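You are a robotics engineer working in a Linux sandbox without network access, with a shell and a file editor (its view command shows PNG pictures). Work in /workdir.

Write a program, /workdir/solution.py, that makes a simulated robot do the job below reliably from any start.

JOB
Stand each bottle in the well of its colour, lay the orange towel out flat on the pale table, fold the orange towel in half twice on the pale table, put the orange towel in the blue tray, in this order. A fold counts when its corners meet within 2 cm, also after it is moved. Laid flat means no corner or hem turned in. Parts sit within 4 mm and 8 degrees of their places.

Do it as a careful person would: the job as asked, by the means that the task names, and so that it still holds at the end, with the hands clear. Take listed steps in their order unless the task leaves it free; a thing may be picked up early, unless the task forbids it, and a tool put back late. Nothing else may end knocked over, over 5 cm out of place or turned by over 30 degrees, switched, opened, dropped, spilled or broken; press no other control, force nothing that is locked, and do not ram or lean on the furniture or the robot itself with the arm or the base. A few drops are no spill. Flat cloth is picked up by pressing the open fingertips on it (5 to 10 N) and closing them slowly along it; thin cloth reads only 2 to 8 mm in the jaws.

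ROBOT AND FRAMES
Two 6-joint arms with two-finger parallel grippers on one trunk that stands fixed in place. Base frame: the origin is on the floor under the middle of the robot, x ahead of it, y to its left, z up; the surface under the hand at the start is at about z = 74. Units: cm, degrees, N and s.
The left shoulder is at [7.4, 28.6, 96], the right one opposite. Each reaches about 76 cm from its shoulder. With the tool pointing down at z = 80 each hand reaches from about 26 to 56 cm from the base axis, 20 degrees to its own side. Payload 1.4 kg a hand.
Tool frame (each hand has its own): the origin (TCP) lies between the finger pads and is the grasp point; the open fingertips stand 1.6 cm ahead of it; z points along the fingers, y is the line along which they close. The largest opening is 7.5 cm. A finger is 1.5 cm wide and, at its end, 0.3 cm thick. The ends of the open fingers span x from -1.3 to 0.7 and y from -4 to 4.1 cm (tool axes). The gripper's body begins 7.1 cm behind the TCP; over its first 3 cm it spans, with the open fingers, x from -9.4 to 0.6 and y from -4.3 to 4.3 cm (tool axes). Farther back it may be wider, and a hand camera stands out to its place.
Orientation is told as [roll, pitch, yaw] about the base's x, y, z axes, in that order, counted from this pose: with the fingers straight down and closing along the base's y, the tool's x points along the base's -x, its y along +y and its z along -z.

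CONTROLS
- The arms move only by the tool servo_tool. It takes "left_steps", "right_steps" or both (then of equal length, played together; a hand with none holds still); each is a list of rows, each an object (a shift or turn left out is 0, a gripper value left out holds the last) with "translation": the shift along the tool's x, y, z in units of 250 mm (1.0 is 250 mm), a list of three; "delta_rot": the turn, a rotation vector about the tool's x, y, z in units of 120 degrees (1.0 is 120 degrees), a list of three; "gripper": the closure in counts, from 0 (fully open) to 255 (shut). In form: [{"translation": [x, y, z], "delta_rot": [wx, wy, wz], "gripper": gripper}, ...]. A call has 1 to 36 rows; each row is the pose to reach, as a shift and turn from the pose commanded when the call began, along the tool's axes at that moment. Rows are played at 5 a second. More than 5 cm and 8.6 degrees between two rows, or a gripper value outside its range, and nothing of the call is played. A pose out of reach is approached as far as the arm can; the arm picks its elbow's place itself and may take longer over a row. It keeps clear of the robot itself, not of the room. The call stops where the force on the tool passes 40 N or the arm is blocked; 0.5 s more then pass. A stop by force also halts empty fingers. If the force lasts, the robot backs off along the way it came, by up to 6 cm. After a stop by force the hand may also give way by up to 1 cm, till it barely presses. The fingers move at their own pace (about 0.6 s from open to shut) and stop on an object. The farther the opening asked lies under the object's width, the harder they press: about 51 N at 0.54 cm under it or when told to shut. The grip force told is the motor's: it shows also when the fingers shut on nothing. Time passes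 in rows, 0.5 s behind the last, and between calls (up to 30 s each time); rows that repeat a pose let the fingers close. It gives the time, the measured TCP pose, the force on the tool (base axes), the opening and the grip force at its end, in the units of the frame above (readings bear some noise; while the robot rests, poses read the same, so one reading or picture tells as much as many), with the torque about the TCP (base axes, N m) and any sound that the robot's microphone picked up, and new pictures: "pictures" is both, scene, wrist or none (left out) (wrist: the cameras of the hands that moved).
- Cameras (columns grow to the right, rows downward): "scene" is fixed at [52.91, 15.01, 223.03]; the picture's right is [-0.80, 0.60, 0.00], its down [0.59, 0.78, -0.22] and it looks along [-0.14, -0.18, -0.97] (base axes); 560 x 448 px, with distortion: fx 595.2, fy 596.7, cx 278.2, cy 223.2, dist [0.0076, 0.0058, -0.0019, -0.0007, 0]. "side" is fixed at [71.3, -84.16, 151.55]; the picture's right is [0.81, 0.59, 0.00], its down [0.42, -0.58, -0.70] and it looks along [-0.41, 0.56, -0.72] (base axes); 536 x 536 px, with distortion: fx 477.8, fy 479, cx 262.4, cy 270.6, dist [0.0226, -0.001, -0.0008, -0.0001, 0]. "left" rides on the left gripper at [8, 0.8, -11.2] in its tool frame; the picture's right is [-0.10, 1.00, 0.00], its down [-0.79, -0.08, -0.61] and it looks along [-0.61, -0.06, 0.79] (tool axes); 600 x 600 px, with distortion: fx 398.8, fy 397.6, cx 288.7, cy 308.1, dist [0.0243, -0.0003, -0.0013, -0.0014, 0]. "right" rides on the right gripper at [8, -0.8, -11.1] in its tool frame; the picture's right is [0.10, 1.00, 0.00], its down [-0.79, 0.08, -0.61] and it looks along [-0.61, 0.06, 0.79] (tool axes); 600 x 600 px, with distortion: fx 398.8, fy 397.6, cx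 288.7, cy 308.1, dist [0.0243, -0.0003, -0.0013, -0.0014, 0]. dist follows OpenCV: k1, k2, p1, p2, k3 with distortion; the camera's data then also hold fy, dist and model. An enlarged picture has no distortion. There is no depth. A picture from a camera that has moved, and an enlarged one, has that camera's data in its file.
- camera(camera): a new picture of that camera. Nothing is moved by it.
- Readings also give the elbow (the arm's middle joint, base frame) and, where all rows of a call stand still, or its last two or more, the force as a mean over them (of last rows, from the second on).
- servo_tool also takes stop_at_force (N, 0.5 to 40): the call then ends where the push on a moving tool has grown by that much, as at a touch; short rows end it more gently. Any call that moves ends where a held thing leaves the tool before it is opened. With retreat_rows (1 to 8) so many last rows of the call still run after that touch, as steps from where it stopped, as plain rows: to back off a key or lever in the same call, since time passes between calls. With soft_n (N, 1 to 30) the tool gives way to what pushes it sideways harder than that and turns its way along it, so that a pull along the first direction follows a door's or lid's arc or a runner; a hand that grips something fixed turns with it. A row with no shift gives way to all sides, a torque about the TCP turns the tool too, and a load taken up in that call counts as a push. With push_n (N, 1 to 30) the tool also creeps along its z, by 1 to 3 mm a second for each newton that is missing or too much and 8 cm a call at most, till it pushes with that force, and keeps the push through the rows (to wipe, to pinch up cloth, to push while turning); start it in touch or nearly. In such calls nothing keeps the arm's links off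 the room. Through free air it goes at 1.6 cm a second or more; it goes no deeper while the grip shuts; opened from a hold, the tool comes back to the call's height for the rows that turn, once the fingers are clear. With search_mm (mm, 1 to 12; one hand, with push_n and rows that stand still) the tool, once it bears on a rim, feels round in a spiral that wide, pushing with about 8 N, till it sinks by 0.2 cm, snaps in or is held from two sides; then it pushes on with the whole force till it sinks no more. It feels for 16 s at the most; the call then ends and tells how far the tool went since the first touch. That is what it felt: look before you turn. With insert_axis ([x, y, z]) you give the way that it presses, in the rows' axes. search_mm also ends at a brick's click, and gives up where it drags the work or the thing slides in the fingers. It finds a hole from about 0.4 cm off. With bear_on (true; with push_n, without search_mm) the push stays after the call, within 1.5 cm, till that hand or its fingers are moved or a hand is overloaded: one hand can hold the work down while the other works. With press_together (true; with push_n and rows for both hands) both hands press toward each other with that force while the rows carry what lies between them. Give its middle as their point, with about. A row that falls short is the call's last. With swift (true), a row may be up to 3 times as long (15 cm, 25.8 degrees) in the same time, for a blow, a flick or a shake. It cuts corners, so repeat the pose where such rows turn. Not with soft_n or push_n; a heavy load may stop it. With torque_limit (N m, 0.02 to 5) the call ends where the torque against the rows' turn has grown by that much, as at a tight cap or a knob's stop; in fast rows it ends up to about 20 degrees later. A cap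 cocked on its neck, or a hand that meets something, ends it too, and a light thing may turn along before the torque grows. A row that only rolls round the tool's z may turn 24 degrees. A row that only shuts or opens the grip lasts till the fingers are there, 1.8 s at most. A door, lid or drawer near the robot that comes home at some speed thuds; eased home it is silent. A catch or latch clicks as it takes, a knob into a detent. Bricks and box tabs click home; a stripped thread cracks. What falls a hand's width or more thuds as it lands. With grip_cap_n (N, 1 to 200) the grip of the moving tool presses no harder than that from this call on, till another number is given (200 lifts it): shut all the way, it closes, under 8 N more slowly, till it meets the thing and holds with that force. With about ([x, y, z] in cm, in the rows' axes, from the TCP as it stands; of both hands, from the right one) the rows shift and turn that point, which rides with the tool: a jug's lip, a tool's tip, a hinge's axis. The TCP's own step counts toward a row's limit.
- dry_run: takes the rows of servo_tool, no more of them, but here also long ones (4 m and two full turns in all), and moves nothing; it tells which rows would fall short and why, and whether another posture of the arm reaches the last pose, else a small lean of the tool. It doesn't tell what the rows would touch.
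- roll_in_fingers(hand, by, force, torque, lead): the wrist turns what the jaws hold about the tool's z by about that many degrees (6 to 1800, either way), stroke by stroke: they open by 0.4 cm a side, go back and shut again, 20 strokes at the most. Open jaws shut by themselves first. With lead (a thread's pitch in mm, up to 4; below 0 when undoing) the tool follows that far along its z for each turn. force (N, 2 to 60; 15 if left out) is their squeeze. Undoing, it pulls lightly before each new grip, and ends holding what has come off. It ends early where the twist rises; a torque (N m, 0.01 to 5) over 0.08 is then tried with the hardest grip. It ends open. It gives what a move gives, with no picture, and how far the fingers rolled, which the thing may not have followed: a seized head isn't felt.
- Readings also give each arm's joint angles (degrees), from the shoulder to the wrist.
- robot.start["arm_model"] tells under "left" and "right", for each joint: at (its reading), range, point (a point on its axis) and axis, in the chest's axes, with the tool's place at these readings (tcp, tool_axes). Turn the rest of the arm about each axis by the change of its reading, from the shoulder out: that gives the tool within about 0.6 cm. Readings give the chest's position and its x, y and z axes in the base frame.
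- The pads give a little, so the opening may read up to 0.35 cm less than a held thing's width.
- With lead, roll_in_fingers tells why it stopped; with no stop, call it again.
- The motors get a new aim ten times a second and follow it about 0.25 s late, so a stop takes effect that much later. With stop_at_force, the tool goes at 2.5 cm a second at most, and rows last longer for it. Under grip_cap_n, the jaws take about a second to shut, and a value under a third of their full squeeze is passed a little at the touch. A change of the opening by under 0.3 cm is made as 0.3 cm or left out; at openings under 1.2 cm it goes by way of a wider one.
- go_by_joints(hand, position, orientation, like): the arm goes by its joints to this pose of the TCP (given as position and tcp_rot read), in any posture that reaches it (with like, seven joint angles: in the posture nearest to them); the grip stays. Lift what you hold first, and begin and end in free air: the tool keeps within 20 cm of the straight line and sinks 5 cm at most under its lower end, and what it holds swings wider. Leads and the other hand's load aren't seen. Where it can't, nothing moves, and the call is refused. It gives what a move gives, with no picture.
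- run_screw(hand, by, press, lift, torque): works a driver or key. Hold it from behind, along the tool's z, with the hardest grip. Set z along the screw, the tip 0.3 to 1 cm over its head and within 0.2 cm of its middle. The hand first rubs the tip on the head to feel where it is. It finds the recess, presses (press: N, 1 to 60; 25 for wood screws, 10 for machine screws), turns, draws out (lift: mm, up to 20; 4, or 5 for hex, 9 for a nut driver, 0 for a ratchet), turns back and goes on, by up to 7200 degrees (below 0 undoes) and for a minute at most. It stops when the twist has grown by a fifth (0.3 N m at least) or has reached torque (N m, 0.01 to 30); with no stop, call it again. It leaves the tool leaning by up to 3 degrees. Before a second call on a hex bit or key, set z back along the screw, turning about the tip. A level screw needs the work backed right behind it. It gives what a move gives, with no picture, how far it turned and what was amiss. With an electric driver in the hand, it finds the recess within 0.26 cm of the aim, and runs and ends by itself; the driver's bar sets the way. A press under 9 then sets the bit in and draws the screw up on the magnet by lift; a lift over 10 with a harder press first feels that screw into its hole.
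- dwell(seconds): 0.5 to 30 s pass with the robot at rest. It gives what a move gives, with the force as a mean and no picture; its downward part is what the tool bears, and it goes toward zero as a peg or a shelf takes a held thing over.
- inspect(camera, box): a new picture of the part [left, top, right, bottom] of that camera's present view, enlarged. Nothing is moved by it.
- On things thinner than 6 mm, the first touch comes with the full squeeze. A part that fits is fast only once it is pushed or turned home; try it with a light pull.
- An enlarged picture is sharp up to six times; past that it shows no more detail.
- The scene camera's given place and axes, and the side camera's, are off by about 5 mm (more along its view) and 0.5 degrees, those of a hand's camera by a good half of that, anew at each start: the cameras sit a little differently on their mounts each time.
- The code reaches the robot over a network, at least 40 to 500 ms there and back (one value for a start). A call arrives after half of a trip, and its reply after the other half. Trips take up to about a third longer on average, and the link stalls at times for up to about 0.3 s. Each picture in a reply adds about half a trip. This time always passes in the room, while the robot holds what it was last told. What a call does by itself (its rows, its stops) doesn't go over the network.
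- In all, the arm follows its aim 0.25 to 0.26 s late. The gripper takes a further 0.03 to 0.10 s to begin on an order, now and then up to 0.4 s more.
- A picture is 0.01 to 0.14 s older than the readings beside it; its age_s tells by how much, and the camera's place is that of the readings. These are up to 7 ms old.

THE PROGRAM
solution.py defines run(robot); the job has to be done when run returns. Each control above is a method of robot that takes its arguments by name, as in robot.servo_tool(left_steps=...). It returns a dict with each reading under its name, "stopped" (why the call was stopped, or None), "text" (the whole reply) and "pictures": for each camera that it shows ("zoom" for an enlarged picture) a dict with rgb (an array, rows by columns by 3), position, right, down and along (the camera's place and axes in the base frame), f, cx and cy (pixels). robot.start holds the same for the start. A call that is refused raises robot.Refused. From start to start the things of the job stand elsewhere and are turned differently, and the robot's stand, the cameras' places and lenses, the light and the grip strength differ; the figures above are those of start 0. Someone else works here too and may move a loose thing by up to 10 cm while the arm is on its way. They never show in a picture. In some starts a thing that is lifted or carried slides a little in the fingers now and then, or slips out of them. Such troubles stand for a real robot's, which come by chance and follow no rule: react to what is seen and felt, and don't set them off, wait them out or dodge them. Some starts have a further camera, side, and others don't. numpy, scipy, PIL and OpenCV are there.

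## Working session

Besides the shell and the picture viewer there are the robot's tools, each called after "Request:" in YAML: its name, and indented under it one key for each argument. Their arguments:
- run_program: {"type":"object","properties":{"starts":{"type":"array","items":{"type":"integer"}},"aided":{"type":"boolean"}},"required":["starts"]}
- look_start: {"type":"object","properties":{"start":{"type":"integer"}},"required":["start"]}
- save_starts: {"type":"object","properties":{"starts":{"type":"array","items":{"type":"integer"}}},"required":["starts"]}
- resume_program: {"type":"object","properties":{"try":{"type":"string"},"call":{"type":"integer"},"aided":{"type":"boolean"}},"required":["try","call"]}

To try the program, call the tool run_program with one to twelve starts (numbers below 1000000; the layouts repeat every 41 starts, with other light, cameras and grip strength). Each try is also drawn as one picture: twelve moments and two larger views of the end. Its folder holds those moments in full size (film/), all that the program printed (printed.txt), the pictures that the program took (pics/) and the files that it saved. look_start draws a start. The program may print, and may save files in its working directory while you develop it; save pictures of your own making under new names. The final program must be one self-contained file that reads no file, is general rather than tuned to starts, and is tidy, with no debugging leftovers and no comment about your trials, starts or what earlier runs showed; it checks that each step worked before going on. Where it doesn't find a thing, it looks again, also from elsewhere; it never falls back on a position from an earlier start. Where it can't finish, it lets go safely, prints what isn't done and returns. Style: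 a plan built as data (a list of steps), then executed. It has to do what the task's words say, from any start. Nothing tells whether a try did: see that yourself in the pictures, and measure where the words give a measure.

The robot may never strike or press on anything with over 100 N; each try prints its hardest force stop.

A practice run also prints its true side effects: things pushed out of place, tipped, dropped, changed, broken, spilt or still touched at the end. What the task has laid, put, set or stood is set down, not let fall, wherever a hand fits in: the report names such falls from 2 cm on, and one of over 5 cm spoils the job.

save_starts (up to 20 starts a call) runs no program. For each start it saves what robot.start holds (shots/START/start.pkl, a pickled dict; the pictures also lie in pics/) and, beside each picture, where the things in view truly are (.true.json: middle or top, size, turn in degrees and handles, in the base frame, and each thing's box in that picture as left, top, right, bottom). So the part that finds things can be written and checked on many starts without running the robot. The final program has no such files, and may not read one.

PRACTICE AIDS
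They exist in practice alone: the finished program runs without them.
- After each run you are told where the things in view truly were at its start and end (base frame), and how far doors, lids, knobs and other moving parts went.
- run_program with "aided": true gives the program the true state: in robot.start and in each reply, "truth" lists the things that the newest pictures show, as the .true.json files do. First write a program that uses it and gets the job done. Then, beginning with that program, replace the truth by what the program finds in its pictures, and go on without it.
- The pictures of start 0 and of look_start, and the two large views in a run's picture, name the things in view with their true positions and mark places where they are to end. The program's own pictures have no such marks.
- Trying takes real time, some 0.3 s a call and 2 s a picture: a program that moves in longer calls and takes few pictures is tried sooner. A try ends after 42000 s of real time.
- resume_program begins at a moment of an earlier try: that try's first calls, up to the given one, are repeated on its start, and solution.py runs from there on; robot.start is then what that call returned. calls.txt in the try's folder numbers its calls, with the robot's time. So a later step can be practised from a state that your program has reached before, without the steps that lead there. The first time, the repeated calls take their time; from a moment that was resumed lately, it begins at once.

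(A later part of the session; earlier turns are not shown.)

```bash
cd /workdir && for r in 7 23 22 5; do echo == $r; W=170 dev/lg.sh 028_start$r | grep -v " mv " | grep -v calibration | grep -v "holder fit" | grep -v -E "lowered|aligned|in hand" | head -42; done
```

```text
== 7
[24 31s] bottle red [(0.1), (0.9), (0.86)] [33.21 27.55 74.9 ] [0. 0. 1.]
[24 31s] bottle purple [(0.09), (1.22), (1.15)] [35.36 9.86 74.9 ] [0. 0. 1.]
[24 31s] bottle yellow [(1.39), (0.04), (0.22)] [28.24 18.82 75.45] [-1. -0.04 0. ]
[24 31s] bottle blue [(1.39), (0.19), (0.32)] [28.22 34.67 75.45] [-1. 0. 0.]
[24 31s] bottle green [(0.12), (1.39), (1.31)] [46.84 14.5 74.9 ] [0. 0. 1.]
[24 31s] INSERT red 1.17 left [0. 0. -1.] 5.0
[26 42s] before grip red 0.1 [-0.11 0.05 0. ]
[40 60s] seated [0.17 -0. -2.3 ]
[40 60s] DONE stand the red bottle in its well
[40 60s] INSERT purple 1.18 left [0. 0. -1.] 5.0
[42 64s] before grip purple 0.07 [0.07 -0.1 0. ]
[57 83s] seated [0.32 0.02 -2.3 ]
[57 83s] DONE stand the purple bottle in its well
[57 83s] INSERT green 3.41 left [0.25 0.43 -0.87] 5.0
[59 89s] before grip green 0.07 [0.03 -0.26 0. ]
[64 98s] TROUBLE the bottle holder is not where it was
[67 102s] bottle red [(0.24), (1.21), (1.13)] [41.02 25.63 74.9 ] [0. 0. 1.]
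[67 102s] bottle purple [(0.17), (0.98), (1.04)] [42.39 30.26 74.9 ] [0. 0. 1.]
[67 102s] bottle yellow [(1.39), (0.03), (0.21)] [28.22 18.84 75.45] [-1. -0.05 0. ]
[67 102s] bottle blue [(1.4), (0.17), (0.31)] [28.24 34.67 75.45] [-1. 0. 0.]
[74 117s] INSERT green 3.94 left [0.25 0.43 -0.87] 5.0
[76 119s] before grip green 0.03 [-0.55 -0.26 0. ]
[81 129s] TROUBLE the bottle holder is not where it was
[84 133s] bottle red [(0.29), (1.28), (1.21)] [41. 25.73 74.9 ] [0. 0. 1.]
[84 133s] bottle purple [(0.31), (1.17), (1.13)] [42.38 30.42 74.9 ] [0. 0. 1.]
[84 133s] bottle yellow [(1.38), (0.04), (0.21)] [28.21 18.84 75.45] [-1. -0.04 0. ]
[84 133s] bottle blue [(1.39), (0.17), (0.31)] [28.24 34.66 75.45] [-1. 0. 0.]
[91 147s] INSERT green 3.97 left [0.25 0.43 -0.87] 5.0
[93 149s] before grip green 0.03 [-0.46 -0.38 0. ]
[98 159s] TROUBLE the bottle holder is not where it was
[98 159s] PART yellow
[98 159s] TROUBLE the yellow bottle lies where no hand can take it
[101 164s] bottle red [(0.35), (1.37), (1.27)] [40.96 25.8 74.9 ] [0. 0. 1.]
[101 164s] bottle purple [(0.24), (1.02), (1.07)] [42.31 30.25 74.9 ] [0. 0. 1.]
[101 164s] bottle yellow [(1.4), (0.04), (0.22)] [28.22 18.85 75.45] [-1. -0.04 0. ]
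[101 164s] bottle blue [(1.38), (0.18), (0.32)] [28.23 34.66 75.45] [-1. 0. 0.]
[108 180s] PART yellow
[108 180s] TROUBLE the yellow bottle lies where no hand can take it
[111 184s] bottle red [(0.23), (1.1), (1.14)] [40.98 25.54 74.9 ] [0. 0. 1.]
[111 184s] bottle purple [(0.19), (0.95), (1.04)] [42.32 30.23 74.9 ] [0. 0. 1.]
[111 184s] bottle yellow [(1.41), (0.06), (0.23)] [28.16 18.83 75.45] [-1. -0.04 0. ]
[111 184s] bottle blue [(1.37), (0.19), (0.32)] [28.23 34.62 75.45] [-1. 0. 0.]
== 23
[24 32s] bottle red [(1.41), (0.03), (0.25)] [27.38 26.07 75.45] [-1. 0.04 0. ]
[24 32s] bottle purple [(0.1), (1.59), (1.54)] [35.04 12.87 74.9 ] [0. 0. 1.]
[24 32s] bottle yellow [(0.04), (1.32), (1.21)] [28.56 10.8 74.9 ] [0. 0. 1.]
[24 32s] bottle blue [(0.22), (1.45), (1.35)] [34.24 26.67 74.9 ] [0. 0. 1.]
[24 32s] bottle green [(1.23), (0.05), (0.24)] [27.85 17.67 75.45] [-0.99 0.11 0. ]
[24 32s] INSERT purple 1.17 left [0. 0. -1.] 5.0
[26 43s] before grip purple 0.06 [0.14 -0.01 0. ]
[40 63s] seated [0.32 -0.26 -2.3 ]
[40 63s] DONE stand the purple bottle in its well
[40 63s] INSERT yellow 1.22 left [0. 0. -1.] 5.0
[42 70s] before grip yellow 0.02 [-0.04 -0.27 0. ]
[56 89s] seated [-0.02 0.03 -2.3 ]
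[56 89s] DONE stand the yellow bottle in its well
[56 89s] INSERT blue 1.47 left [0. 0. -1.] 5.0
[58 93s] before grip blue 0.77 [-0.05 -0.23 0. ]
[58 93s] TROUBLE the blue bottle is not where it was
[61 97s] bottle red [(1.4), (0.04), (0.24)] [27.36 26.05 75.45] [-1. 0.04 0. ]
[61 97s] bottle purple [(0.22), (1.74), (1.84)] [43.58 16.5 74.9 ] [0. 0. 1.]
[61 97s] bottle yellow [(0.5), (2.08), (2.03)] [44.23 11.57 74.9 ] [0. 0. 1.]
[61 97s] bottle blue [(0.24), (1.45), (1.36)] [34.23 26.67 74.9 ] [0. 0. 1.]
[61 97s] bottle green [(1.25), (0.05), (0.25)] [27.86 17.67 75.45] [-0.99 0.11 0. ]
[61 97s] INSERT blue 1.42 left [0. 0. -1.] 5.0
[63 104s] before grip blue 0.74 [0.11 -0.41 0. ]
[63 104s] TROUBLE the blue bottle is not where it was
[66 108s] bottle red [(1.42), (0.03), (0.24)] [27.38 26.09 75.45] [-1. 0.03 0. ]
[66 108s] bottle purple [(0.22), (1.79), (1.89)] [43.6 16.46 74.9 ] [0. 0. 1.]
[66 108s] bottle yellow [(0.5), (2.08), (2.03)] [44.25 11.56 74.9 ] [0. 0. 1.]
[66 108s] bottle blue [(0.24), (1.46), (1.36)] [34.23 26.68 74.9 ] [0. 0. 1.]
[66 108s] bottle green [(1.24), (0.04), (0.24)] [27.85 17.68 75.45] [-0.99 0.11 0. ]
[66 108s] INSERT blue 1.42 left [0. 0. -1.] 5.0
[68 115s] before grip blue 0.76 [0.07 -0.44 0. ]
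[68 115s] TROUBLE the blue bottle is not where it was
[68 115s] PART red
[68 115s] TROUBLE the red bottle lies where no hand can take it
[71 120s] bottle red [(1.41), (0.04), (0.24)] [27.36 26.1 75.45] [-1. 0.03 0. ]
[71 120s] bottle purple [(0.21), (1.8), (1.88)] [43.59 16.46 74.9 ] [0. 0. 1.]
[71 120s] bottle yellow [(0.5), (2.02), (2.1)] [44.24 11.56 74.9 ] [0. 0. 1.]
[71 120s] bottle blue [(0.23), (1.44), (1.36)] [34.23 26.66 74.9 ] [0. 0. 1.]
[71 120s] bottle green [(1.24), (0.04), (0.24)] [27.84 17.68 75.45] [-0.99 0.11 0. ]
[71 120s] PART red
[71 120s] TROUBLE the red bottle lies where no hand can take it
[73 125s] bottle red [(1.42), (0.04), (0.25)] [27.37 26.09 75.45] [-1. 0.03 0. ]
== 22
[24 28s] bottle red [(1.5), (0.06), (0.25)] [26.58 14.48 75.45] [-1. 0.01 0. ]
[24 28s] bottle purple [(0.18), (2.2), (2.07)] [40.93 13.59 74.9 ] [0. 0. 1.]
[24 28s] bottle yellow [(0.06), (1.92), (1.75)] [29.73 22.67 74.9 ] [0. 0. 1.]
[24 28s] bottle blue [(0.43), (2.19), (2.16)] [29.13 32.64 74.9 ] [0. 0. 1.]
[24 28s] bottle green [(0.17), (1.94), (1.84)] [31.41 7.63 74.9 ] [0. 0. 1.]
[24 28s] INSERT purple 1.2 left [0. 0. -1.] 5.0
[27 40s] before grip purple 0.05 [0.1 -0.08 0. ]
[41 56s] seated [0.05 -0.03 -2.3 ]
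[41 56s] DONE stand the purple bottle in its well
[41 56s] INSERT yellow 1.19 left [0. 0. -1.] 5.0
[43 60s] before grip yellow 0.04 [-0.07 -0.12 0. ]
[57 76s] seated [0.22 -0.25 -2.29]
[57 76s] DONE stand the yellow bottle in its well
[57 76s] INSERT blue 1.18 left [0. 0. -1.] 5.0
[59 78s] before grip blue 0.25 [0.06 -0.01 0. ]
[78 116s] SEARCHED [-0.33 0.83 -1.35]
[82 119s] seated [-1.17 1.21 -2.35]
[82 119s] CHECK FAILED stand the blue bottle in its well
[85 122s] bottle red [(1.49), (0.06), (0.24)] [26.55 14.47 75.45] [-1. 0.01 0. ]
[85 122s] bottle purple [(0.23), (1.96), (1.79)] [38.34 37.31 74. ] [0. 0. 1.]
[85 122s] bottle yellow [(0.22), (2.2), (1.96)] [38.34 32.18 74.9 ] [0. 0. 1.]
[85 122s] bottle blue [(0.26), (2.29), (2.15)] [38.34 27.25 74.9 ] [0. 0. 1.]
[85 122s] bottle green [(0.18), (1.9), (1.79)] [31.44 7.64 74.9 ] [0. 0. 1.]
[85 122s] DONE stand the blue bottle in its well
[85 122s] INSERT green 1.17 left [0. 0. -1.] 5.0
[87 130s] before grip green 0.03 [0.12 -0.06 0. ]
[103 148s] seated [0.19 -0.01 -2.3 ]
[103 148s] DONE stand the green bottle in its well
[103 148s] PART red
[103 148s] TROUBLE the red bottle lies where no hand can take it
[106 152s] bottle red [(1.51), (0.05), (0.25)] [26.56 14.47 75.45] [-1. 0.01 0. ]
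[106 152s] bottle purple [(0.17), (2.02), (1.84)] [38.34 37.26 74. ] [0. 0. 1.]
[106 152s] bottle yellow [(0.21), (2.22), (1.96)] [38.31 32.18 74.9 ] [0. 0. 1.]
[106 152s] bottle blue [(0.29), (2.29), (2.12)] [38.38 27.26 74.9 ] [0. 0. 1.]
[106 152s] bottle green [(0.14), (2.12), (1.94)] [38.45 22.63 74.9 ] [0. 0. 1.]
[106 152s] PART red
[106 152s] TROUBLE the red bottle lies where no hand can take it
[108 158s] bottle red [(1.5), (0.06), (0.25)] [26.56 14.47 75.45] [-1. 0.01 0. ]
[108 158s] bottle purple [(0.27), (1.77), (1.69)] [38.46 37.23 74. ] [0. 0. 1.]
[108 158s] bottle yellow [(0.22), (2.22), (1.96)] [38.36 32.18 74.9 ] [0. 0. 1.]
[108 158s] bottle blue [(0.3), (2.33), (2.1)] [38.39 27.26 74.9 ] [0. 0. 1.]
[108 158s] bottle green [(0.13), (2.1), (1.96)] [38.46 22.63 74.9 ] [0. 0. 1.]
== 5
[24 32s] bottle red [(1.64), (0.03), (0.25)] [27.73 26.42 75.45] [-1. -0.02 0. ]
[24 32s] bottle purple [(1.46), (0.04), (0.2)] [32.87 9.03 75.45] [0.01 -1. 0. ]
[24 32s] bottle yellow [(1.66), (0.07), (0.23)] [28.55 18. 75.45] [-1. 0.06 0. ]
[24 32s] bottle blue [(0.12), (0.93), (0.92)] [29.9 33.59 74.9 ] [0. 0. 1.]
[24 32s] bottle green [(0.06), (1.28), (1.2)] [37.92 15.34 74. ] [0. 0. 1.]
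[24 32s] INSERT blue 1.31 left [0. 0. -1.] 5.0
[26 42s] before grip blue 0.15 [-0.02 0.09 0. ]
[39 60s] seated [0.17 -0. -2.3 ]
[39 60s] DONE stand the blue bottle in its well
[39 60s] INSERT green 1.48 left [0. 0. -1.] 5.0
[41 63s] before grip green 0.07 [-0.09 -1.01 0. ]
[55 82s] seated [0.09 0.04 -2.3 ]
[55 82s] DONE stand the green bottle in its well
[55 82s] PART red
[55 82s] TROUBLE the red bottle lies where no hand can take it
[58 87s] bottle red [(1.64), (0.03), (0.24)] [27.72 26.37 75.45] [-1. -0.02 0. ]
[58 87s] bottle purple [(1.46), (0.04), (0.2)] [32.86 9.01 75.45] [0.01 -1. 0. ]
[58 87s] bottle yellow [(1.67), (0.07), (0.24)] [28.53 18. 75.45] [-1. 0.06 0. ]
[58 87s] bottle blue [(0.62), (1.96), (2.07)] [46.72 13.44 74. ] [0. 0. 1.]
[58 87s] bottle green [(0.48), (1.54), (1.4)] [46.09 8.93 74. ] [0. 0. 1.]
[58 87s] PART red
[58 87s] TROUBLE the red bottle lies where no hand can take it
[60 93s] bottle red [(1.65), (0.05), (0.26)] [27.73 26.38 75.45] [-1. -0.02 0. ]
[60 93s] bottle purple [(1.46), (0.04), (0.2)] [32.86 9.01 75.45] [0.01 -1. 0. ]
[60 93s] bottle yellow [(1.65), (0.05), (0.23)] [28.56 17.98 75.45] [-1. 0.06 0. ]
[60 93s] bottle blue [(0.67), (1.84), (1.95)] [46.87 12.44 74.9 ] [0. 0. 1.]
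[60 93s] bottle green [(0.47), (1.53), (1.4)] [46.12 8.93 74. ] [0. 0. 1.]
[60 93s] PART red
[60 93s] TROUBLE the red bottle lies where no hand can take it
[60 93s] STAND purple 2.6 right [0.74 -0. -0.67] 5.0 [23. -0. 74.] True
[63 107s] before grip purple 0.01 [-0.18 0.42 0. ]
[73 126s] INSERT purple 1.23 left [0. 0. -1.] 5.0
[76 136s] before grip purple 0.17 [-0.15 -0.3 0. ]
[89 155s] seated [0.21 0.04 -2.3 ]
[89 155s] DONE stand the purple bottle in its well
[89 155s] PART yellow
[89 155s] TROUBLE the yellow bottle lies where no hand can take it
[93 162s] bottle red [(1.65), (0.03), (0.25)] [27.72 26.36 75.45] [-1. -0.02 0. ]
[93 162s] bottle purple [(0.2), (1.25), (1.16)] [47.98 21.56 74.9 ] [0. 0. 1.]
[93 162s] bottle yellow [(1.67), (0.07), (0.24)] [28.57 18.01 75.45] [-1. 0.06 0. ]
[93 162s] bottle blue [(0.62), (1.95), (2.06)] [46.7 13.45 74. ] [0. 0. 1.]
[93 162s] bottle green [(0.47), (1.53), (1.39)] [46.1 8.89 74. ] [0. 0. 1.]
```

```bash
cd /workdir && cat > /tmp/a.py <<'E'
import sys; sys.path.insert(0,'/workdir/dev')
from v import *
ims=[];L=[]
def add(run,n):
    for v in views(run):
        if v.n==n: ims.append(v.rgb);L.append(run[4:]+' %d'%n)
def addf(run,n): ims.append(cv2.imread(f'runs/{run}/d{n:03d}_b.jpg')[...,::-1]);L.append(run[4:]+' d%d'%n)
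add('028_start7',64);addf('028_start23',58);add('028_start23',24);addf('028_start22',82)
print([ (v.n,v.name) for v in views('028_start22')]);print(glob.glob('runs/028_start22/d0[67]*'))
for f in sorted(glob.glob('runs/028_start22/d0[67]*')): addf('028_start22',int(f[-9:-6]))
V=views('028_start5');ims.append(V[-1].rgb);L.append('5 last');add('028_start5',58);add('028_start22',24)
montage(ims,3,'viz/a.jpg',L,560)
E
python3 /tmp/a.py; W=200 dev/lg.sh 028_start22 62 82
```

```text
[(3, 'scene'), (4, 'scene'), (5, 'scene'), (6, 'scene'), (8, 'left'), (9, 'right'), (11, 'left'), (12, 'right'), (14, 'left'), (15, 'right'), (17, 'left'), (18, 'right'), (20, 'left'), (21, 'right'), (23, 'scene'), (24, 'scene'), (27, 'left'), (32, 'left'), (34, 'left'), (41, 'left'), (43, 'left'), (48, 'left'), (51, 'left'), (57, 'left'), (59, 'left'), (64, 'left'), (70, 'left'), (82, 'left'), (85, 'scene'), (87, 'left'), (92, 'left'), (94, 'left'), (103, 'left'), (106, 'scene'), (108, 'scene'), (109, 'scene')]
['runs/028_start22/d070_b.jpg', 'runs/028_start22/d064_b.jpg']
[62 83s] mv l tip [29.23 32.55 88.73] err [0.09 0.03 -0.18] 0.24 F [-0.6 0.3 -1.2] w 2.75 
[63 84s] mv l tip [39.56 28.79 88.88] err [0.14 -0.11 -0.02] 0.33 F [-3.3 0.3 -1.3] w 2.75 
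[64 84s] holder fit 904 925 0.11 [0.04 -0.11 0.02 0.17 -0.45 -0.02]
[64 84s] in hand blue 0.28 [1.06 -0.24 2.87] [0. 0. 0.]
[64 84s] in hand blue 0.07 [-0.76 -0.04 1.52] [-0. -31.96 0. ]
[65 87s] mv l tip [40.15 30.15 81.36] err [0.25 0.25 0.66] 1.53 F [-1.5 0.1 6.2] w 2.75 
[66 88s] mv l tip [40.12 30.07 81.28] err [0.16 0.1 0.44] 1.29 F [-1. -0.2 6.8] w 2.75 
[67 89s] mv l tip [40.08 30.17 81.21] err [0.12 0.22 0.39] 1.51 F [-1.6 -1.2 9.7] w 2.75 
[68 90s] mv l tip [40.15 30.16 81.15] err [0.2 0.19 0.34] 1.33 F [-0.6 -5.6 16. ] w 2.75 
[69 91s] mv l tip [40.12 30.21 81.12] err [0.36 0.43 0.66] 2.79 F [-1. -4.6 15.8] w 2.75 
[70 91s] holder fit 888 954 0.14 [-0.1 -0.13 -0.17 0.15 -0.88 0.6 ]
[70 91s] in hand blue 0.26 [-0.96 0.12 4.3 ] [0. 0. 0.]
[70 91s] in hand blue 0.04 [-1.17 0.02 -0.11] [-0. 24.44 -0. ]
[71 92s] mv l tip [40.19 30.16 81.22] err [0.68 1.36 0.36] 3.9 F [0.9 2.8 14.1] w 2.75 
[72 94s] mv l tip [38.8 27.44 79.98] err [-0.56 -1.03 -1.01] 4.47 F [1.7 1.8 1. ] w 2.77 
[73 94s] mv l tip [38.15 26.7 79.69] err [-0.89 -1.13 -1.09] 5.42 F [0.9 0. -3. ] w 2.77 
[74 95s] mv l tip [38.65 27.3 80.43] err [-0.29 -0.47 -0.22] 1.78 F [3.2 -1.8 -2.2] w 2.77 
[74 95s] aligned [-0.79 0.83 0.11]
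[75 96s] mv l tip [38.59 27.22 79.51] err [-0.06 -0.03 0.1 ] 0.68 F [0.1 1.1 0.1] w 2.77 
[75 96s] lowered [-0.85 0.88 -0.01]
[76 98s] mv l tip [38.64 27.41 78.82] err [0.01 0.16 1.02] 0.98 F [-3.7 -2.6 20.2] w 2.75 
[76 98s] lowered [-0.6 0.78 0.81]
[77 98s] mv l tip [38.7 27.44 79. ] err [0.08 0.16 0.39] 1.17 F [0.8 -2.4 3. ] w 2.75 
[78 116s] mv l tip [38.47 27.77 78.96] err [-0.18 0.59 0.35] 2.35 F [-0.8 -4.5 7.7] w 2.75 {'push_n': 6, 'search_mm': 5} ['the left tool went since the first touch: [-0.13, 0.23, 0.05]']
[78 116s] SEARCHED [-0.33 0.83 -1.35]
[79 117s] mv l tip [38.17 28.26 78.81] err [-0.27 0.48 -0.15] 1.26 F [0.1 -0.6 0.1] w 3.95 {'grip_cap_n': 200} 
[80 118s] mv l tip [37.78 28.36 83.31] err [-0.62 0.57 -0.14] 0.59 F [0.7 0.4 -1.6] w 3.95 
[81 119s] mv l tip [37.71 28.26 87.82] err [-0.05 -0.11 -0.18] 0.11 F [0.4 0.4 -1.7] w 3.95 
[82 119s] seated [-1.17 1.21 -2.35]
[82 119s] CHECK FAILED stand the blue bottle in its well
```

View /workdir/viz/a.jpg

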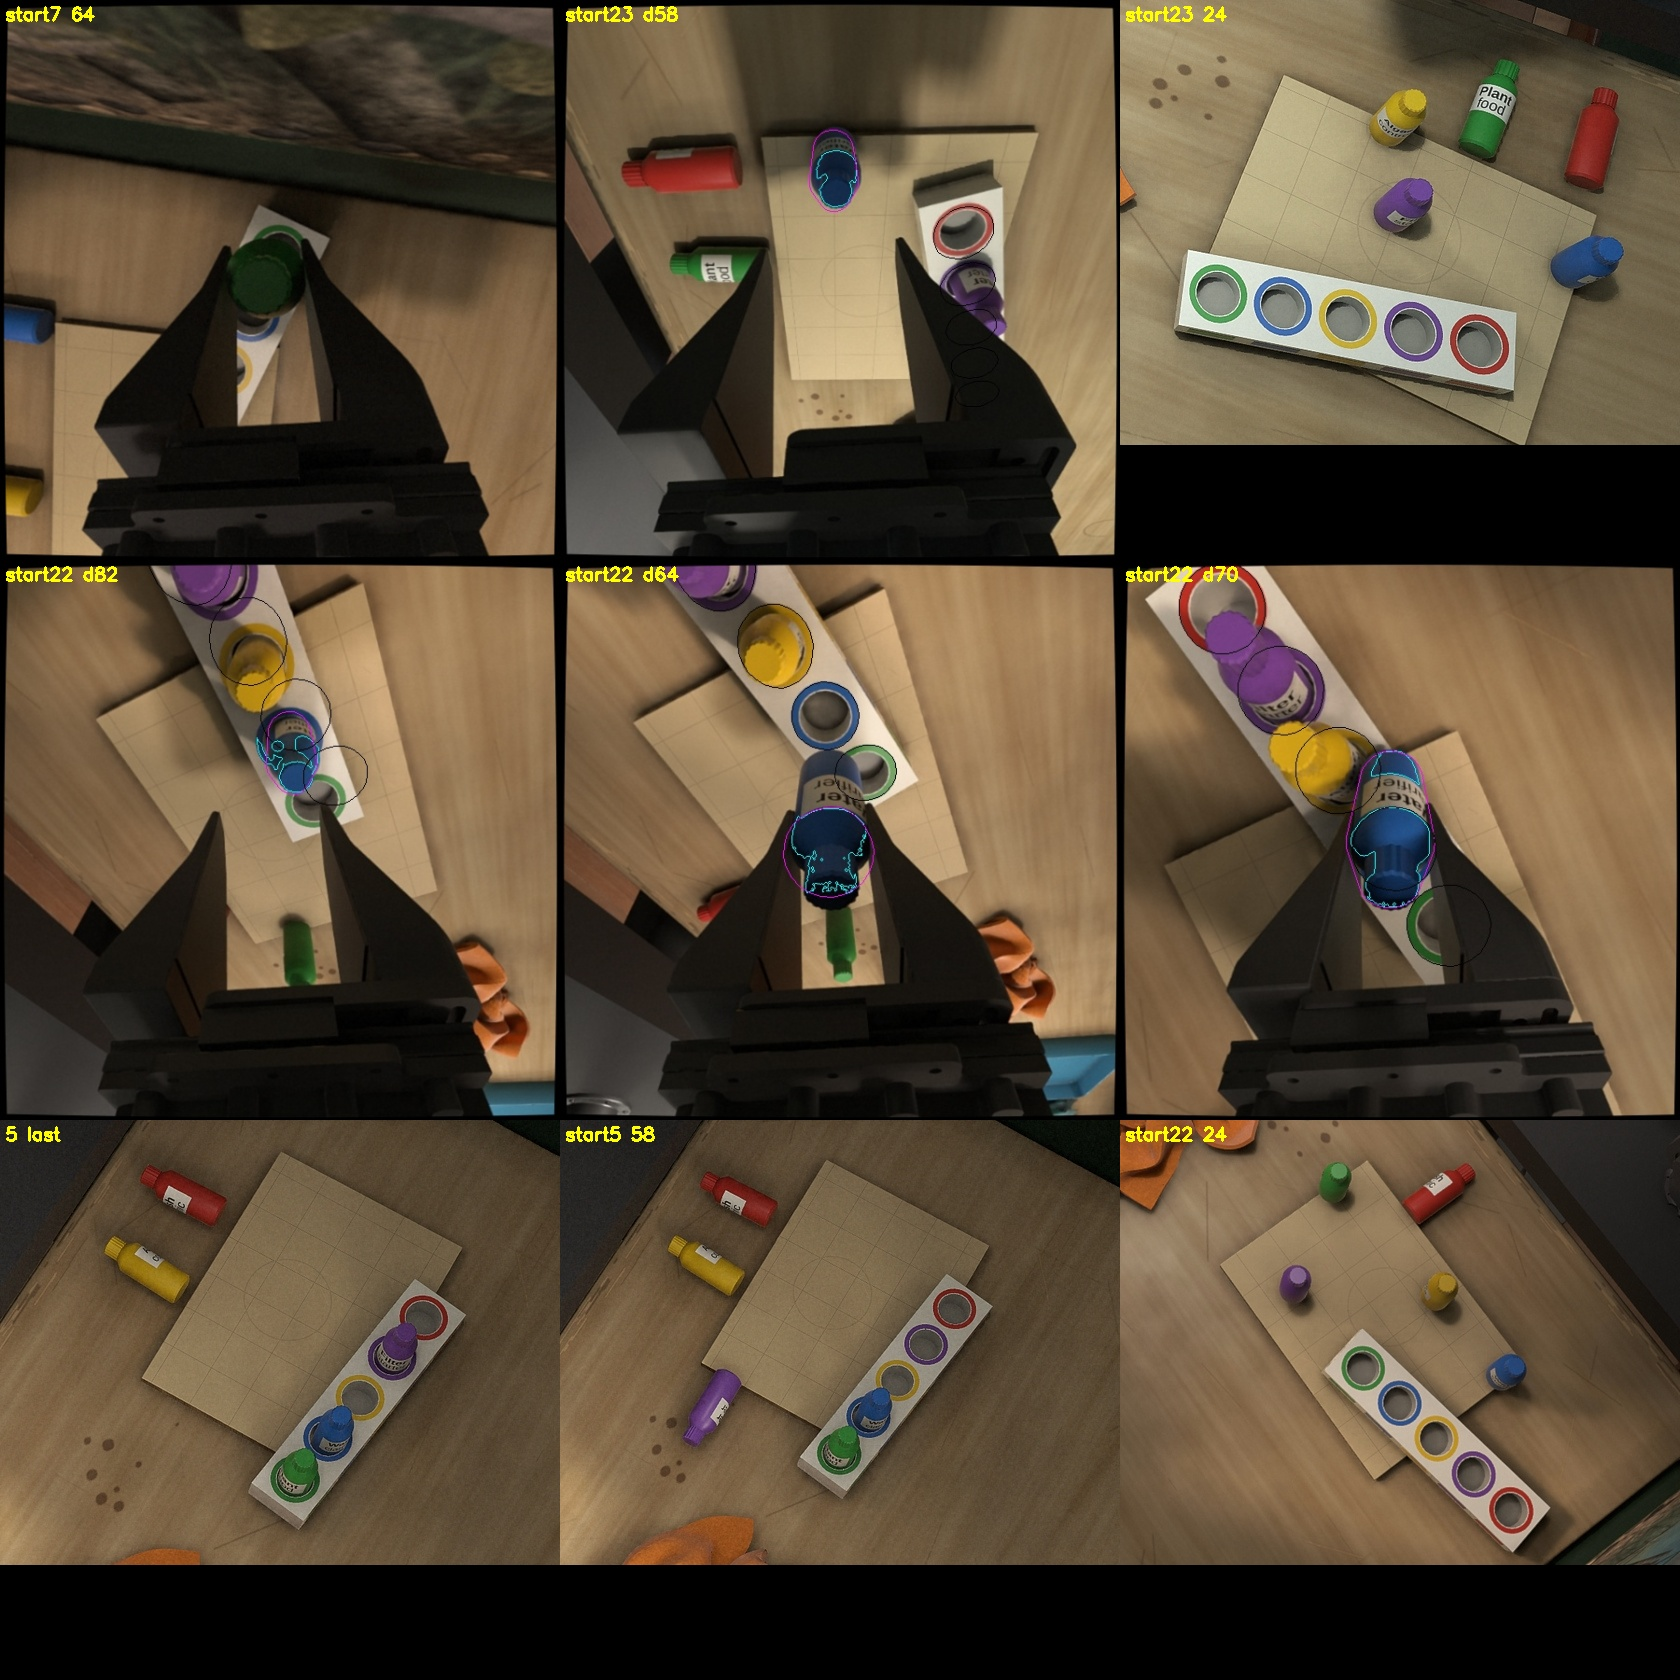

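```bash
cd /workdir && cat > /tmp/a.py <<'E'
import sys,re; sys.path.insert(0,'/workdir/dev')
from v import *
from sol import *
ims=[];L=[]
for run in sorted(glob.glob('runs/02[78]_*')):
    run=os.path.basename(run);log=open(f'runs/{run}/log.txt').read()
    ns=[(int(m[1]),m[2]) for m in re.finditer(r'\[(\d+) \d+s\] (before grip|in hand) '+sys.argv[1],log)]
    V={v.n:v for v in views(run)}
    seen=set()
    for n,k in ns:
        if k in seen: continue
        seen.add(k)
        v=V[n];t=tint(v);hue,tol,least=HUES[sys.argv[1]];s=t@heading(hue)[:2];ok=abs(wrapped(bearing(t)-hue))<tol+12
        im=v.rgb.copy();o=(v.rgb*v.balance).clip(0,255).astype(np.uint8)
        for th,c in ((.1,(90,90,90)),(.15,(255,0,0)),(.25,(255,255,0)),(least,(0,255,255))): im[ok&(s>th)]=c
        sl=np.s_[120:380,200:380];ims.append(np.hstack([o[sl],im[sl]]));L.append(run[9:]+' %d'%n)
montage(ims,5,'viz/a.jpg',L)
E
python3 /tmp/a.py blue
```

```text
(no output)
```

View /workdir/viz/a.jpg

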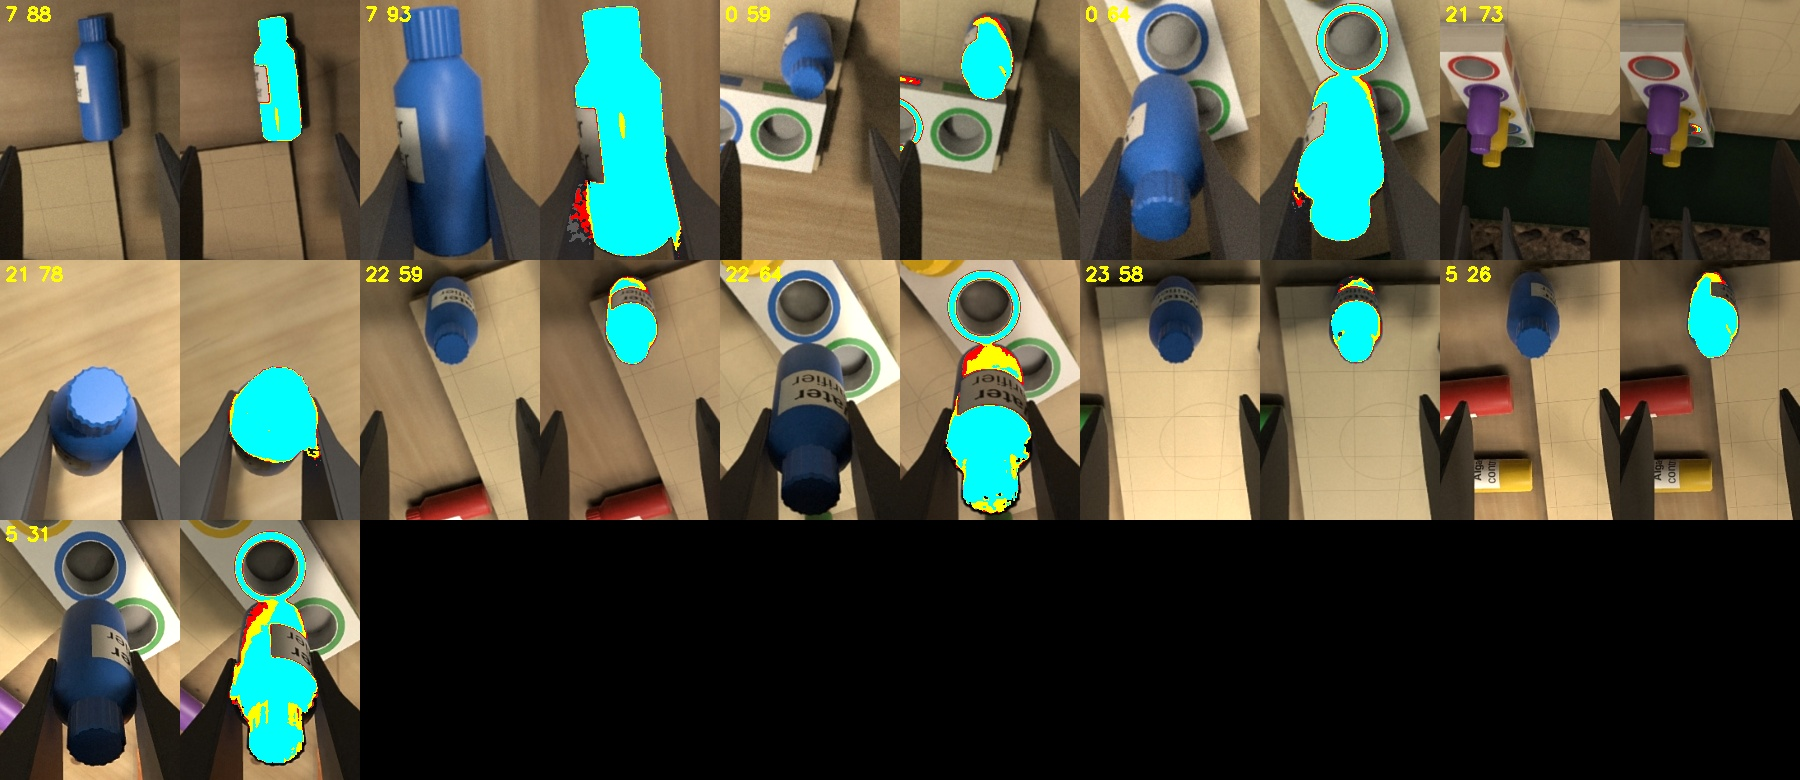

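```bash
cd /workdir && sed -i 's/montage(ims,5,.viz\/a.jpg.,L)/montage(ims[:15],5,"viz\/%s.jpg"%sys.argv[1],L)/' /tmp/a.py && for c in purple green red yellow; do python3 /tmp/a.py $c; done; python3 -c "
import cv2,numpy as np
a=np.vstack([cv2.imread('viz/%s.jpg'%c) for c in ('purple','green','red')]);cv2.imwrite('viz/a.jpg',cv2.resize(a,None,fx=.8,fy=.8,interpolation=cv2.INTER_AREA))"
```

```text
(no output)
```

View /workdir/viz/a.jpg

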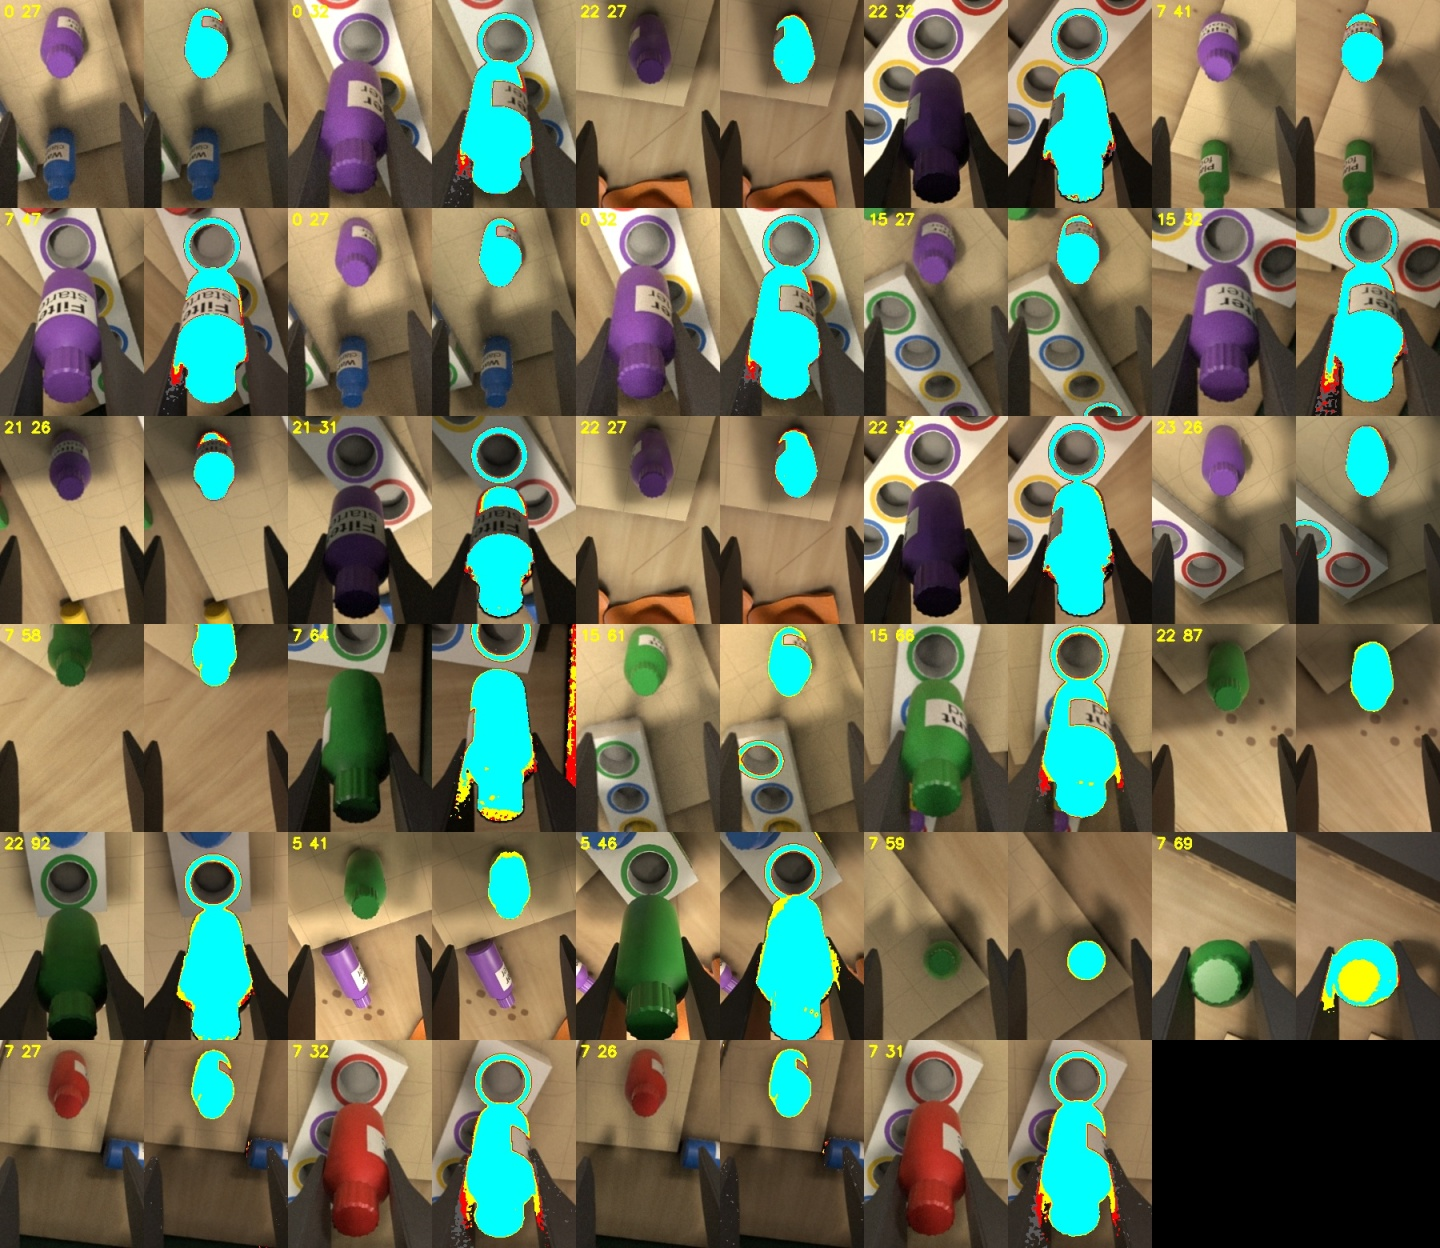

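```bash
cd /workdir && python3 - <<'E'
s=open('src/p4_see.py').read()
s=s.replace('"blue": (-140, 18, 0.4)','"blue": (-138, 26, 0.25)')
s=s.replace('''def find_bottle(view, room, colour):
    """The pose of a bottle: its origin is the middle of its bottom, and z points to its cap."""
''','''def shows_seated(view, room, colour):
    top = placed(room.over_well(colour, -WELL_DEPTH), np.vstack([circle(1, 6.1), circle(0.6, 7.5)]))
    return sample(coloured(view, colour), view.pixel(top)).mean() > 0.6


def find_bottle(view, room, colour):
    """The pose of a bottle: its origin is the middle of its bottom, and z points to its cap."""
    if shows_seated(view, room, colour):
        return room.over_well(colour, -WELL_DEPTH)
''')
s=s.replace('''    def well(self, colour):
        return placed(self.holder.pose, self.holder.wells[colour])

    def seated(self, colour):
        bottle = self.bottles.get(colour)
        return bool(bottle and stands(bottle) and norm((bottle.p - self.well(colour))[:2]) < 1.0)
''','''    def over_well(self, colour, height, facing=0):
        pose, wells = self.holder
        return Pose(placed(pose, wells[colour] + height * UP), pose.R @ turn("z", facing))

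    def seated(self, colour):
        bottle = self.bottles.get(colour)
        return bool(bottle and norm(bottle.p - self.over_well(colour, -WELL_DEPTH).p) < 0.7)
''')
open('src/p4_see.py','w').write(s)
E
python3 dev/build.py tb; cat > /tmp/a.py <<'E'
import sys,re; sys.path.insert(0,'/workdir/dev')
from v import *
from sol import *
import sol
for run in sorted(glob.glob('runs/028_*')):
    run=os.path.basename(run);V=[v for v in views(run) if v.name=='scene' and v.n>22]
    if len(V)<3: continue
    room=Room();room.wall=find_wall(V[0]);prev=None
    for v in (V[1],V[2],V[-1]):
        try: room.holder=find_holder(v)
        except Trouble as e: print(run,v.n,e);continue
        room.board=find_board(v,room.holder);o=[]
        for c in COLOURS:
            top = placed(room.over_well(c, -WELL_DEPTH), np.vstack([circle(1, 6.1), circle(0.6, 7.5)]))
            o.append(sample(coloured(v, c), v.pixel(top)).mean())
        sol.dbg=lambda *a:o.append(min(a[2])) if a[0]=='bottle' else None
        try: find_bottle(v,room,'blue')
        except Trouble as e: print(e)
        print(run,v.n,room.holder.pose.p,turn_vector(room.holder.pose.R),[c[0] for c in room.holder.wells],np.array(o))
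E
python3 /tmp/a.py
```

```text
1655 lines
028_start0 24 [40.61 21.47 77.7 ] [-0.03  0.03 89.89] ['r', 'p', 'y', 'b', 'g'] [0.   0.   0.   0.   0.   0.34]
028_start0 80 [40.59 21.45 77.7 ] [-0.01  0.01 89.9 ] ['r', 'p', 'y', 'b', 'g'] [0. 1. 1. 1. 0.]
028_start0 89 [40.59 21.44 77.7 ] [-0.01  0.01 89.9 ] ['r', 'p', 'y', 'b', 'g'] [0. 1. 1. 1. 0.]
028_start15 24 [42.6  35.37 77.7 ] [-0.08  0.09 80.65] ['g', 'b', 'y', 'p', 'r'] [0.15 0.17 0.18 0.26 0.2  0.07]
028_start15 77 [42.59 35.37 77.7 ] [-0.11  0.13 80.59] ['g', 'b', 'y', 'p', 'r'] [0.16 1.   1.   0.22 1.   0.08]
028_start15 84 [42.59 35.36 77.7 ] [-0.09  0.1  80.61] ['g', 'b', 'y', 'p', 'r'] [0.16 1.   1.   0.23 1.   0.08]
028_start21 24 [42.69 32.5  77.7 ] [  0.03  -0.02 100.22] ['r', 'p', 'y', 'b', 'g'] [0.15 0.17 0.16 0.19 0.08 0.07]
028_start21 106 [42.71 32.5  77.7 ] [ -0.01   0.01 100.22] ['r', 'p', 'y', 'b', 'g'] [0.16 1.   1.   1.   0.06]
028_start21 115 [42.7  32.51 77.7 ] [ -0.02   0.01 100.22] ['r', 'p', 'y', 'b', 'g'] [0.17 1.   1.   1.   0.05]
028_start22 24 [38.88 33.64 77.69] [-0.12  0.1  99.92] ['g', 'b', 'y', 'p', 'r'] [0.19 0.07 0.   0.   0.   0.33]
028_start22 85 [38.68 32.26 77.7 ] [-0.   -0.   90.03] ['g', 'b', 'y', 'p', 'r'] [0.03 1.   0.98 1.   0.  ]
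028_start22 109 [38.68 32.26 77.7 ] [-0. -0. 90.] ['g', 'b', 'y', 'p', 'r'] [0.03 1.   1.   0.99 1.  ]
028_start23 24 [44.72 11.26 77.7 ] [  0.15  -0.12 100.34] ['g', 'b', 'y', 'p', 'r'] [0.19 0.2  0.22 0.4  0.32 0.11]
028_start23 61 [44.71 11.26 77.71] [  0.14  -0.12 100.36] ['g', 'b', 'y', 'p', 'r'] [0.17 1.   1.   0.37 0.32 0.11]
028_start23 78 [44.71 11.27 77.7 ] [  0.13  -0.1  100.35] ['g', 'b', 'y', 'p', 'r'] [0.17 1.   1.   0.36 0.31 0.11]
028_start5 24 [47.37 16.34 77.7 ] [ 0.01 -0.01 82.88] ['g', 'b', 'y', 'p', 'r'] [0.05 0.18 0.21 0.23 0.16 0.06]
028_start5 58 [47.37 16.36 77.7 ] [-0.18  0.21 82.84] ['g', 'b', 'y', 'p', 'r'] [0.05 0.15 0.19 1.   1.  ]
028_start5 97 [47.38 16.39 77.7 ] [-0.15  0.16 82.85] ['g', 'b', 'y', 'p', 'r'] [0.05 1.   0.17 1.   1.  ]
028_start7 24 [43.93 34.4  77.68] [-0.4   0.55 73.4 ] ['r', 'p', 'y', 'b', 'g'] [0.06 0.05 0.07 0.08 0.09 0.13]
028_start7 66 the bottle holder is not in sight
028_start7 116 [43.91 34.41 77.69] [-0.55  0.72 73.57] ['r', 'p', 'y', 'b', 'g'] [1.   1.   0.06 0.08 0.11 0.14]
```

```bash
cd /workdir && cat > /tmp/a.py <<'E'
import re,glob,numpy as np
for f in sorted(glob.glob('runs/02[78]_*/log.txt')):
    A=[]
    for l in open(f):
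        m=re.match(r'\[(\d+) .*mv (.) tip \[(.*?)\] err \[(.*?)\] (\S+) F \[(.*?)\] w (\S+)',l)
        if m:
            tip,err,F=(np.array(m[k].split(),float) for k in (3,4,6));A.append([int(m[1]),tip[2],err[2],F[2],np.linalg.norm(F[:2])])
    A=np.array(A);hi=A[A[:,1]>86]
    print(f[5:16],len(A),'air Fz',hi[:,3].min(),hi[:,3].max(),'Fxy',hi[:,4].max().round(1),'err',hi[:,2].max(),[tuple(a.round(1)) for a in A if a[3]>4 and a[2]>.25][:6].__repr__().replace('np.float64',''))
E
python3 /tmp/a.py
```

```text
027_start0/ 33 air Fz -2.2 2.3 Fxy 6.1 err 0.33 []
027_start22 34 air Fz -2.8 1.0 Fxy 3.9 err 0.23 []
027_start7/ 77 air Fz -2.3 1.8 Fxy 6.5 err 0.39 []
028_start0/ 65 air Fz -2.1 2.3 Fxy 6.7 err 0.35 []
028_start15 62 air Fz -1.9 1.3 Fxy 4.8 err 0.26 [((38.0), (78.8), (0.3), (4.8), (0.8))]
028_start17 8 air Fz -1.8 1.6 Fxy 5.8 err 0.43 []
028_start21 88 air Fz -2.5 2.0 Fxy 7.0 err 0.27 [((44.0), (74.8), (0.5), (16.2), (11.5)), ((45.0), (74.7), (0.3), (27.2), (16.5)), ((46.0), (74.7), (0.3), (23.1), (13.2)), ((51.0), (76.9), (0.6), (4.8), (1.3)), ((67.0), (78.8), (0.4), (9.2), (2.1)), ((74.0), (74.6), (0.3), (9.6), (7.1))]
028_start22 83 air Fz -2.5 1.3 Fxy 5.5 err 0.18 [((65.0), (81.4), (0.7), (6.2), (1.5)), ((66.0), (81.3), (0.4), (6.8), (1.0)), ((67.0), (81.2), (0.4), (9.7), (2.0)), ((68.0), (81.2), (0.3), (16.0), (5.6)), ((69.0), (81.1), (0.7), (15.8), (4.7)), ((71.0), (81.2), (0.4), (14.1), (2.9))]
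028_start23 58 air Fz -2.4 1.9 Fxy 5.5 err 0.34 []
028_start5/ 71 air Fz -2.1 1.3 Fxy 5.7 err 0.13 [((85.0), (78.7), (0.3), (5.9), (1.0))]
028_start7/ 84 air Fz -2.1 1.5 Fxy 4.9 err 0.18 [((71.0), (78.0), (0.9), (9.7), (1.9)), ((88.0), (77.9), (0.7), (7.7), (1.5)), ((105.0), (77.7), (0.6), (8.2), (2.1))]
```

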